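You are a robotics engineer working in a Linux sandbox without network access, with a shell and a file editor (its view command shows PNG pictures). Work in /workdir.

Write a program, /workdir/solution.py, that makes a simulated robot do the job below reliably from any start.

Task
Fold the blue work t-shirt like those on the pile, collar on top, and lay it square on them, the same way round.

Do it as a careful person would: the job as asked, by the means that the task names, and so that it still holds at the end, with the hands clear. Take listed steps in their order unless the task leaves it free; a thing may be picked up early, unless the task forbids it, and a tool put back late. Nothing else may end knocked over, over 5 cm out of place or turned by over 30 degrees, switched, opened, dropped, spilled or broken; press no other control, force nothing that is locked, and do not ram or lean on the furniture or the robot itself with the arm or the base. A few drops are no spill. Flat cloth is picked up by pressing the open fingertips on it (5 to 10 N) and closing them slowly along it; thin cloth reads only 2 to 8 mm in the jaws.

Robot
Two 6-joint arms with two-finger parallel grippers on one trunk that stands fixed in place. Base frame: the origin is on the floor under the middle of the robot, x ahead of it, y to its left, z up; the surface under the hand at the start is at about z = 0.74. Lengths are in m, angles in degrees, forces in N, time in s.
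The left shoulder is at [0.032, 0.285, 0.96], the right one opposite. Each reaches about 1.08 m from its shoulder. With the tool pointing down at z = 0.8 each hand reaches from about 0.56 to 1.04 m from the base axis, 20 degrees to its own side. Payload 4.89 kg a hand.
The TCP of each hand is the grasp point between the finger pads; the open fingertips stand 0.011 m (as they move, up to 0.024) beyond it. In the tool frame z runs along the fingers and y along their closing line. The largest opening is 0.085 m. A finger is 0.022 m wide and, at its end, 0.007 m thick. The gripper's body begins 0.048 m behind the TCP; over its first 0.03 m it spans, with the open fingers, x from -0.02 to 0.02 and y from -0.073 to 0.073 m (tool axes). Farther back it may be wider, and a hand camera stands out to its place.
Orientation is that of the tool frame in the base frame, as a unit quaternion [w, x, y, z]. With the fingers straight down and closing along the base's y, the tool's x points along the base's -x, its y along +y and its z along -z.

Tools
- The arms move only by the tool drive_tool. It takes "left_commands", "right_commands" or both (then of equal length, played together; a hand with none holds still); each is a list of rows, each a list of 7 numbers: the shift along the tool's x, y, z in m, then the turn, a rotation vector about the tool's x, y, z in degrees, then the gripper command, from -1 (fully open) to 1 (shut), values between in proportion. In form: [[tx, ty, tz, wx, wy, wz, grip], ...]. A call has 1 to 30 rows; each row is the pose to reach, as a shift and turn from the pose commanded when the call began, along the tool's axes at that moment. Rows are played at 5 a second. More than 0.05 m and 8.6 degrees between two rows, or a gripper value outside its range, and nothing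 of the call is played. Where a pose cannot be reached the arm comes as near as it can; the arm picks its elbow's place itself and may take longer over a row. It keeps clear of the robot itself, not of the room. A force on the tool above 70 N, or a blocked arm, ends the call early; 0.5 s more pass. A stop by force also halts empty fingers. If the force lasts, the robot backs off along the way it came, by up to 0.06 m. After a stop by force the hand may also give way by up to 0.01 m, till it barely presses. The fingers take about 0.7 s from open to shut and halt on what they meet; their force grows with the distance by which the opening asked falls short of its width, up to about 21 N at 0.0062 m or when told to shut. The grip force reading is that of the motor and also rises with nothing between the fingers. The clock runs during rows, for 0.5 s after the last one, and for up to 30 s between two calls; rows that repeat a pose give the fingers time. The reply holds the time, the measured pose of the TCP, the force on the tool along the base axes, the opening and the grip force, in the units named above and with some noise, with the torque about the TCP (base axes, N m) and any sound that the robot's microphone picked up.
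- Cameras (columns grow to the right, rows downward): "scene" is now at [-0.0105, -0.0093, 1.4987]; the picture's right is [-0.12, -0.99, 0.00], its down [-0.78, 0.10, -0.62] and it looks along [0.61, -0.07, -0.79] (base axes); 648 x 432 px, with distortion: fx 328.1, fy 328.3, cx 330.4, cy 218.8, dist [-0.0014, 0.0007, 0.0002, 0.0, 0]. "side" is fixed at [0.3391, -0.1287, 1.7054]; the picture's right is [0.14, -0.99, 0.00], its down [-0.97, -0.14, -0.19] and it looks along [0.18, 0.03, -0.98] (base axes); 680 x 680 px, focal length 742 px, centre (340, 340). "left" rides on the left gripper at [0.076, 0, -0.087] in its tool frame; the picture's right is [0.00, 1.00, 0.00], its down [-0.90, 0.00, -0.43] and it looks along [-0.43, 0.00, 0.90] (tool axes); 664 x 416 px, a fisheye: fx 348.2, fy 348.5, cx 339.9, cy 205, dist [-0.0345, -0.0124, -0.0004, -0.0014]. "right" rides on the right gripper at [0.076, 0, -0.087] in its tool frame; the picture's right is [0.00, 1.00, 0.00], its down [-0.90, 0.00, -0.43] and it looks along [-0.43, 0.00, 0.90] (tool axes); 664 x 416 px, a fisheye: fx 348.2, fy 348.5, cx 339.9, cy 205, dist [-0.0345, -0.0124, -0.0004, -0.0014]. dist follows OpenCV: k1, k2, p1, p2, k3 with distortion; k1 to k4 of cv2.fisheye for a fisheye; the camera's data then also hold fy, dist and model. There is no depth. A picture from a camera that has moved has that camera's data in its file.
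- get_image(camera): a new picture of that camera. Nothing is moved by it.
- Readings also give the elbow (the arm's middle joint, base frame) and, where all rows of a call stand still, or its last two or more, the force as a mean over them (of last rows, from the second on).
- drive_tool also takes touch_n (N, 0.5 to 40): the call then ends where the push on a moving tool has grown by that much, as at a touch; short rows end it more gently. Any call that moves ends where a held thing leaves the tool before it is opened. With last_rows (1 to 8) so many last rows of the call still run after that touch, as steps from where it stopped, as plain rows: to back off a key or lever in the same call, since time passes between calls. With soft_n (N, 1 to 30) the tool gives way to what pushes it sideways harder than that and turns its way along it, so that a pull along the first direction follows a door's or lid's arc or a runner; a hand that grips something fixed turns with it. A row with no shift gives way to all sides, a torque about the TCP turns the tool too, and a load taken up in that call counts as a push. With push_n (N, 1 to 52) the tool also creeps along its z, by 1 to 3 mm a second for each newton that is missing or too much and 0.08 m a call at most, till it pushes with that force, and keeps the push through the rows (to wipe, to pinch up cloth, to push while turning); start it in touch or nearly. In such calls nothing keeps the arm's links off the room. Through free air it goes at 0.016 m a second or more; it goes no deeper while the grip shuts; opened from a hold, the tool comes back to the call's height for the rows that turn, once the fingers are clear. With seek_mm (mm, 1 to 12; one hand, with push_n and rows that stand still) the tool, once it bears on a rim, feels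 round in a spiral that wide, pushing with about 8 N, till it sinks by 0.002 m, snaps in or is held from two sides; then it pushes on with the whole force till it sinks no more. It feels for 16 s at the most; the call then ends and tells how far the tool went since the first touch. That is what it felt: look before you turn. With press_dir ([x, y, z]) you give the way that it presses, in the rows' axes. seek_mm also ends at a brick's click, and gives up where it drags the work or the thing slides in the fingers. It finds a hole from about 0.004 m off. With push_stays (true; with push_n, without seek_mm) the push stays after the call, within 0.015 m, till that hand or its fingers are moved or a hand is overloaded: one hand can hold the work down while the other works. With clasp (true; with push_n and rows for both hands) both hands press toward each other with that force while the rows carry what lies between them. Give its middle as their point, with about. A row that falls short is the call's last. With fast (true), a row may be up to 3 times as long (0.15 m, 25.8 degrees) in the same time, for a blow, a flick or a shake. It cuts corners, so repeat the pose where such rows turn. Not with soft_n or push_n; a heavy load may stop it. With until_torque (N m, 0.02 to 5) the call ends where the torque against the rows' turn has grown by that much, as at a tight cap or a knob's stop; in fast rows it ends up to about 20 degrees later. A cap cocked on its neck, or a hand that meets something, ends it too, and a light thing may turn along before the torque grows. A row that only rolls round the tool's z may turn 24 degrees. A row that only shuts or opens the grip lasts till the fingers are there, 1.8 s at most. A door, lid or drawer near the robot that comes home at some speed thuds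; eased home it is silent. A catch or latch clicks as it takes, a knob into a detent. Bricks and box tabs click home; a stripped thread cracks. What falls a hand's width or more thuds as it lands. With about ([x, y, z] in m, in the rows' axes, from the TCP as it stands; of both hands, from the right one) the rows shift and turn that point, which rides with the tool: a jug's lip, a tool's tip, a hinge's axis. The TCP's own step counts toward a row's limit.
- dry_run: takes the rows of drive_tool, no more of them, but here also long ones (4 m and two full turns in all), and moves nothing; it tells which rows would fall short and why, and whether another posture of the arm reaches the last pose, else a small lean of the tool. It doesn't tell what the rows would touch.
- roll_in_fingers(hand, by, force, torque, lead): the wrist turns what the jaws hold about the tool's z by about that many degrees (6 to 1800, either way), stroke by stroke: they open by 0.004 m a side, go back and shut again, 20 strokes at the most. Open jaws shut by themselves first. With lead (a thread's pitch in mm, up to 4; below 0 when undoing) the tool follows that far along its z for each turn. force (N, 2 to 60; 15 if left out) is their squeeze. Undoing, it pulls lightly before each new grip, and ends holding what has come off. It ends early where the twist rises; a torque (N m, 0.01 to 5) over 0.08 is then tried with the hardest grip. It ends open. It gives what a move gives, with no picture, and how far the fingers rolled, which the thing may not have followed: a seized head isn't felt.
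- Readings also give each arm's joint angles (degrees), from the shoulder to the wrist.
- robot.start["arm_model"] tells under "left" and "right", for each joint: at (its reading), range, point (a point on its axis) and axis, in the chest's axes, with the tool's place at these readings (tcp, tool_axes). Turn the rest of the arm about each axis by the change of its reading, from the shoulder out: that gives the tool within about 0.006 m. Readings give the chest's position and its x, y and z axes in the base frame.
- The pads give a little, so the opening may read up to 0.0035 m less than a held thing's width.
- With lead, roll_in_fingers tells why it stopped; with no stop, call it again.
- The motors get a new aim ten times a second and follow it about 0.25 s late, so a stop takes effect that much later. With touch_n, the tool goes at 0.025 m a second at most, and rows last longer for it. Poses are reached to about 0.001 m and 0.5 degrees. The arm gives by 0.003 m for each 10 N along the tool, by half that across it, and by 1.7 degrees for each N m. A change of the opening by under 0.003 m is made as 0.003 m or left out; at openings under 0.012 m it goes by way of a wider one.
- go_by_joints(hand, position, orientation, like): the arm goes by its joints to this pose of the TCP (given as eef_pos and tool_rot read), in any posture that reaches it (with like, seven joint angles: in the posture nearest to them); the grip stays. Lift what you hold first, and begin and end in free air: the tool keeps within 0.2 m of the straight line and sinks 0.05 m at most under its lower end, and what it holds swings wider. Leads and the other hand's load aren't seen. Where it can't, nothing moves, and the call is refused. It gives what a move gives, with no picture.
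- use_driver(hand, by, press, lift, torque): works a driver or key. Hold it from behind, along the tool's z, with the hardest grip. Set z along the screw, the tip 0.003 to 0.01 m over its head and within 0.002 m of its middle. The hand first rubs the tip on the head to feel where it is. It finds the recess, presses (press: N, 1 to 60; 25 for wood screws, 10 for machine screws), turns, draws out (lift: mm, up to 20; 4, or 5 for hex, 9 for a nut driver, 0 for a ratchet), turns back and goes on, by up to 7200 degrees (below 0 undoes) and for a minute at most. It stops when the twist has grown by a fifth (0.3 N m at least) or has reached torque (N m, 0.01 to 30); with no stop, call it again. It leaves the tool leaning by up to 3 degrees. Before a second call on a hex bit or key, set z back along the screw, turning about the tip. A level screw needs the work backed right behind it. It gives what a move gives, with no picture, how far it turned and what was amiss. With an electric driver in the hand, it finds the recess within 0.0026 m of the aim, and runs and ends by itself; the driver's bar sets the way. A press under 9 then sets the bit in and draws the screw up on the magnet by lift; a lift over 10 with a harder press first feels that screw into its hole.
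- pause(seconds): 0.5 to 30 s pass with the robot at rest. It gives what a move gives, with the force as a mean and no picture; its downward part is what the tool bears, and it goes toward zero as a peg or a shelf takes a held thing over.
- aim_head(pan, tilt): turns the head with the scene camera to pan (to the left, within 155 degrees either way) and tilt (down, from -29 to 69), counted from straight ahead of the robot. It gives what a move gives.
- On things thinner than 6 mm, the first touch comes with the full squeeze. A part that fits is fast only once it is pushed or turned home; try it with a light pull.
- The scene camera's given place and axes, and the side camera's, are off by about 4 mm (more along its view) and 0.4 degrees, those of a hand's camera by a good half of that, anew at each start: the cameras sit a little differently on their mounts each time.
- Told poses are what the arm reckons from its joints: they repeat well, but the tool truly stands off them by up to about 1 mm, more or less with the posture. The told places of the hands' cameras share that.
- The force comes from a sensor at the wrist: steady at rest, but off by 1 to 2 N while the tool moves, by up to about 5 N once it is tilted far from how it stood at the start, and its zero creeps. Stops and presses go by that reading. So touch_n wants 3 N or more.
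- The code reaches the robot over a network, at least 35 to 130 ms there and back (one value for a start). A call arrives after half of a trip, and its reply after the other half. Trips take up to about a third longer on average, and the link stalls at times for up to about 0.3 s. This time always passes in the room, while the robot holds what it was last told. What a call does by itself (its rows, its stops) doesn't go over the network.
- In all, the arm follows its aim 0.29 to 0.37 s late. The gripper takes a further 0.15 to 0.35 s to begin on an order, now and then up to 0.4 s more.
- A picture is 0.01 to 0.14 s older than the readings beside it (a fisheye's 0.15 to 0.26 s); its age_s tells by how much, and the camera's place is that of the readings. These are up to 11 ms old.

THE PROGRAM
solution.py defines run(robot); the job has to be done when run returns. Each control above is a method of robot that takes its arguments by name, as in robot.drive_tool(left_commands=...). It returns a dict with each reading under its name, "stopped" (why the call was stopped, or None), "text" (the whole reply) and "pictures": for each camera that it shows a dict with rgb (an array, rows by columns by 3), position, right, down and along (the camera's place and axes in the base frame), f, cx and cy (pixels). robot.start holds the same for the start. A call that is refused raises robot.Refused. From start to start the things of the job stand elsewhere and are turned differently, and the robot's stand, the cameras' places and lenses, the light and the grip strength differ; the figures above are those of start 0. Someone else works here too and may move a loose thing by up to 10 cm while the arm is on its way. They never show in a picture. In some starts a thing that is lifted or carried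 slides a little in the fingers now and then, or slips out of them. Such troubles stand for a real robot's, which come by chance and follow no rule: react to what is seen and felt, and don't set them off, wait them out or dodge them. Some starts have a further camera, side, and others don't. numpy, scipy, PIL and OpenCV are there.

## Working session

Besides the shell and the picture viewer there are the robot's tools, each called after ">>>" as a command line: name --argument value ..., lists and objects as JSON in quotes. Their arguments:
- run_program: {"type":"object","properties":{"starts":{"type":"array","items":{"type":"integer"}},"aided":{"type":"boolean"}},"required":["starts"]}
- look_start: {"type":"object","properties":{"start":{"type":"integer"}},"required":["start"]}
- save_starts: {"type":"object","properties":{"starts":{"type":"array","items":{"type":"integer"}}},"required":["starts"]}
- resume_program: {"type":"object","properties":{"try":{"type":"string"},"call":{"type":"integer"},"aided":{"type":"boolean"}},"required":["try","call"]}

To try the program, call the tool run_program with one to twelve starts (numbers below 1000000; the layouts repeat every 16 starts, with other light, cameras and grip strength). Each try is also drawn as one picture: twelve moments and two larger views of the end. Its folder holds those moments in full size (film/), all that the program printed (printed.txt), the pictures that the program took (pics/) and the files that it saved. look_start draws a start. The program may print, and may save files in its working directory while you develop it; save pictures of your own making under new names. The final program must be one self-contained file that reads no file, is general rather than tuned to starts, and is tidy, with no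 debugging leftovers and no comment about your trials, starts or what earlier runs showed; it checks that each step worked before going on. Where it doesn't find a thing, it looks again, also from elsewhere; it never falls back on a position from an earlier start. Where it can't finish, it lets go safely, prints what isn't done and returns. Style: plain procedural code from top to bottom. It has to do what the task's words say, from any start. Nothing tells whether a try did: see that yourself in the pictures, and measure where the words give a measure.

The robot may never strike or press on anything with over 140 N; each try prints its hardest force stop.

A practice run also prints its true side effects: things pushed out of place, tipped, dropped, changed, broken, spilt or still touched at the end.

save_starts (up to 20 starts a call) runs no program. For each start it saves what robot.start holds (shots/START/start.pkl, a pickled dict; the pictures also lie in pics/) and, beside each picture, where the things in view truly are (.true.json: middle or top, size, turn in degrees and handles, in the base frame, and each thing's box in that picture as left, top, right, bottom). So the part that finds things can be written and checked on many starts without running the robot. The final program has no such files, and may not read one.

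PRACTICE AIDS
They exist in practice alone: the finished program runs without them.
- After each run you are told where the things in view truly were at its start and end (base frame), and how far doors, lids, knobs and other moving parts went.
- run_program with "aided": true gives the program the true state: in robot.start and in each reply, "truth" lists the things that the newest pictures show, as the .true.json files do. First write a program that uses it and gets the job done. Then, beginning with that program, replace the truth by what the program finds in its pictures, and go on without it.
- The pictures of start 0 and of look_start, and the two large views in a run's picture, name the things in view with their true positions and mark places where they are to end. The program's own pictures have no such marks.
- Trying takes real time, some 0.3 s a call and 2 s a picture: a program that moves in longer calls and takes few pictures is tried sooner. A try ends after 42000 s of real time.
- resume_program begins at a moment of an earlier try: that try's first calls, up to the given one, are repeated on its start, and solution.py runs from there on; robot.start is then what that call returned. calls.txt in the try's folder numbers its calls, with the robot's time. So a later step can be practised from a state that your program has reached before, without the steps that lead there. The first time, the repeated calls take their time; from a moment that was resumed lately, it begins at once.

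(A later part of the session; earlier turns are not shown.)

```bash
cd /workdir && cat dev/shape.py dev/survey.py
```

```text
# ---------------------------------------------------------------- the shirt's shape

# Half of the flat shirt's outline from the middle of the neck to the middle of the hem: across, down from the top.
PATTERN = np.array([(0, 0.018), (0.025, 0.016), (0.05, 0.01), (0.072, 0), (0.21, 0.064), (0.372, 0.155), (0.3, 0.277),
                    (0.24, 0.262), (0.238, 0.675), (0, 0.675)])
HALF_BODY, LENGTH = PATTERN[-2]
FOLDED_WIDTH, FOLDED_LENGTH, PILE_TOP = 0.286, 0.372, TABLE + 0.04


def along_line(corners, gap):
    """Evenly spaced points on a chain of straight lines."""
    run = np.concatenate([[0], np.cumsum(np.linalg.norm(np.diff(corners, axis=0), axis=1))])
    s = np.linspace(0, run[-1], int(run[-1] / gap) + 1)
    return np.stack([np.interp(s, run, corners[:, k]) for k in (0, 1)], -1)


def both_halves(points):  #dbg
    return np.concatenate([points[::-1] * [-1, 1], points])  #dbg


def placed(points, fit):
    """Pattern points on the bench for a fit (x, y of the top's middle, bearing toward the hem)."""
    points, toward = np.asarray(points, float), heading(fit[2])
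    return np.asarray(fit[:2]) + points[..., :1] * leftward(toward) + points[..., 1:] * toward


def outline(shirt):
    contour = max(cv2.findContours(shirt.astype(np.uint8), cv2.RETR_EXTERNAL, cv2.CHAIN_APPROX_NONE)[0], key=len)[:, 0]
    points = ndimage.gaussian_filter1d(GRID[contour[:, 1], contour[:, 0]], 1.0, axis=0, mode="wrap")
    return along_line(np.concatenate([points, points[:1]]), 0.004)[:-1]


def bends(edge, reach=5):
    """The angle by which the outline turns at each point, positive at outer corners."""
    before, after = edge - np.roll(edge, reach, 0), np.roll(edge, -reach, 0) - edge
    return np.degrees(np.arctan2(before[:, 0] * after[:, 1] - before[:, 1] * after[:, 0], (before * after).sum(1)))


def match_collar(shirt, seen, guess, across):
    """The fit, near a guess, at which this stretch of the top edge lies on the outline, and how far it is off."""
    edge = (shirt ^ grown(shirt, 1)) & ~grown(~seen, 1)
    depth = (ndimage.distance_transform_edt(~edge) * np.where(shirt, 1, -1) - 0.5) * CELL
    line = along_line(np.concatenate([PATTERN[5:0:-1] * [-1, 1], PATTERN[:6]]), 0.008)
    line = line[(line[:, 0] > across[0]) & (line[:, 0] < across[1])]
    points, wanted = np.concatenate([line, line + [0, 0.012]]), np.repeat([0, 0.011], len(line))
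    best = np.array(guess, float)
    for reach, step, turn in ((0.11, 0.005, 4.0), (0.006, 0.001, 0.5)):
        shifts = np.stack(np.meshgrid(*[np.arange(-reach, reach + 1e-6, step)] * 2), -1).reshape(-1, 2)
        found = []
        for angle in best[2] + turn * np.arange(-8, 9):
            cells = (placed(points, [*best[:2], angle]) + shifts[:, None] - GRID[0, 0]) / CELL
            miss = np.minimum(np.abs(ndimage.map_coordinates(depth, cells.transpose(2, 0, 1), order=1, cval=-1) - wanted), 0.01).mean(1)
            found.append((miss.min(), *(best[:2] + shifts[miss.argmin()]), angle))
        error, *best = min(found)
    return np.array(best), error


def top_edge(across):
    return float(np.interp(abs(across), *PATTERN[:6].T))


def print_on(cloth, seen, tone):
    """The cells of the light print within a patch of cloth."""
    inner = ~grown(~cloth, 3) & seen
    return inner & (tone[..., 0] > np.median(tone[..., 0][cloth]) + 0.55)


def edge_scan(pic, starts, way, z=TABLE + 0.004, reach=0.2):
    """Where lines from these points along way leave the cloth; lines that the picture does not settle are dropped."""
    steps = np.arange(0, reach + 0.03, 0.001)
    cloth, seen, _ = lookup(pic, level(starts[:, None] + steps[:, None] * way, z))
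    bare = ndimage.minimum_filter1d(seen, 11, axis=1, origin=-5) & ndimage.minimum_filter1d(~cloth, 31, axis=1, origin=-15)
    ends = bare.argmax(1)
    good = bare.any(1) & (ends > 3) & cloth[np.arange(len(starts)), ends - 2]
    return (starts + steps[ends, None] * way)[good]


def edge_line(points, way):
    """A straight line through most of these points, running along way: (point, direction)."""
    if len(points) < 4:
        raise Trouble("an edge of the cloth is not in sight")
    s, d = points @ way, points @ leftward(way)
    i, j = np.triu_indices(len(s), len(s) // 3)
    slope = np.median((d[j] - d[i]) / (s[j] - s[i]))
    return way * s.mean() + leftward(way) * np.median(d - slope * (s - s.mean())), unit(way + slope * leftward(way))


def hem_line(pic, fit, start, end):
    toward = heading(fit[2])
    return edge_line(edge_scan(pic, placed(between([start, LENGTH - 0.1], [end, LENGTH - 0.1], 20), fit), toward), leftward(toward))


def crossing(first, second):
    return first[0] + first[1] * np.linalg.solve(np.column_stack([first[1], -second[1]]), second[0] - first[0])[0]


def between(a, b, count=12):
    return np.linspace(a, b, count)


# ---------------------------------------------------------------- the bench and what is on it

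def bench_edges(pic, seed):
    """Note the first straight colour edges in each direction from a point on the bench."""
    cloth, seen, tone = lookup(pic, level(GRID, TABLE))
    tone = cv2.GaussianBlur(tone * np.float32([1, 4, 2]), (0, 0), 1)
    tone[grown(cloth | ~seen, 7)] = np.nan
    i, j = cell_of(seed)
    for name, axis, way in (("front", 0, -1), ("back", 0, 1), ("right", 1, -1), ("left", 1, 1)):
        band = tone[:, max(j - 100, 0):j + 100] if axis == 0 else tone[max(i - 50, 0):i + 130].transpose(1, 0, 2)
        jumps = np.linalg.norm(band[6:] - band[:-6], axis=-1)
        strong = np.nan_to_num(jumps) > 0.22
        valid = np.isfinite(jumps).sum(1)
        edge = (valid > 30) & (strong.sum(1) > 0.6 * valid)
        order = np.arange((i, j)[axis], len(jumps)) if way > 0 else np.arange((i, j)[axis] - 6, -1, -1)
        blind = np.cumsum(valid[order] <= 30) * CELL
        found = order[edge[order] & (blind < 0.03)]
        if len(found):
            value = GRID[0, 0, axis] + (found[0] + 3 + 2 * way) * CELL
            S["bench"][name] = (min if way > 0 else max)(value, S["bench"].get(name, value))


def box_of(points):
    """Middle, long axis, length and width of the smallest rectangle round some points."""
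    middle, size, angle = cv2.minAreaRect(np.asarray(points, np.float32))
    return np.array(middle, float), heading(angle + (90 if size[0] < size[1] else 0)), max(size), min(size)


def pile_fit(patch, views):
    """The pile's middle and the bearing of its collar end, toward which the yellow of the print lies from the white."""
    middle, axis = box_of(GRID[patch])[:2]
    _, seen, tone = max(views, key=lambda v: print_on(patch, *v[1:]).sum() if (v[1] & patch).sum() > 0.7 * patch.sum() else 0)
    light = print_on(patch, seen, tone)
    if light.sum() < 20:
        raise Trouble("the print on the pile is not in sight")
    blue = tone[..., 2][light]
    lead = -np.mean((blue - blue.mean()) * (GRID[light] @ axis))
    note("lead", lead, light.sum())  #dbg
    return np.array([*middle, bearing(axis * np.sign(lead))])


def survey():
    """Find the bench's edges, the pile and the loose shirt; returns the place of the shirt."""
    pics = [picture(c, S["robot"].start) for c in ("scene", "left", "right") if c in S["robot"].start["pictures"]]
    scenes = pics[:1]
    ways = {"left": [park("left")], "right": [(*spot("right", [0.5, -0.3, 1.2]), 0.045)]}
    for attempt in range(6):
        move(ways)
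        scenes += [head_picture([0.7, y, TABLE]) for y in (0.4, -0.35)]
        pics += scenes[-2:] + [picture("right")]
        views = [lookup(pic, level(GRID, TABLE + 0.02)) for pic in pics]
        seen = np.any([v[1] for v in views], 0)
        cloth = seen & np.all([v[0] | ~v[1] for v in views], 0)
        found = blobs(cloth, 0.004 / CELL ** 2)
        whole = [b for b in found if (grown(b, 3) & ~seen).sum() < 60 and b.sum() * CELL ** 2 > 0.02]
        fill = [b.sum() * CELL ** 2 / np.prod(box_of(GRID[b])[2:]) for b in whole]
        note("survey", [(np.round(GRID[b].mean(0), 3).tolist(), round(b.sum() * CELL ** 2, 3)) for b in found], np.array(fill))  #dbg
        if len(whole) >= 2 and max(fill) > 0.85:
            S["pile"] = pile_fit(whole.pop(int(np.argmax(fill))), views)
            heap = GRID[whole[0]].mean(0)
            for pic in scenes:
                bench_edges(pic, heap)
            note("pile", S["pile"], "bench", {k: round(float(v), 3) for k, v in S["bench"].items()})  #dbg
            if {"front", "back", "left"} <= set(S["bench"]):
                return heap
        unseen = [grown(b, 3) & ~seen for b in found]
        unseen = [GRID[u].mean(0) for u in unseen if u.sum() >= 60]
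        goal = unseen[0] if unseen else np.array([0.55, (-0.6, 0.0)[attempt % 2]])
        ways = {"right": [spot("right", at(goal + [0.05, 0], 1.15))], "left": [spot("left", [0.55, (0.3, 0.7)[attempt % 2], 1.1])]}
        if attempt == 2:
            pics = []
    raise Trouble("the shirt, the pile and the bench were not all found")
```

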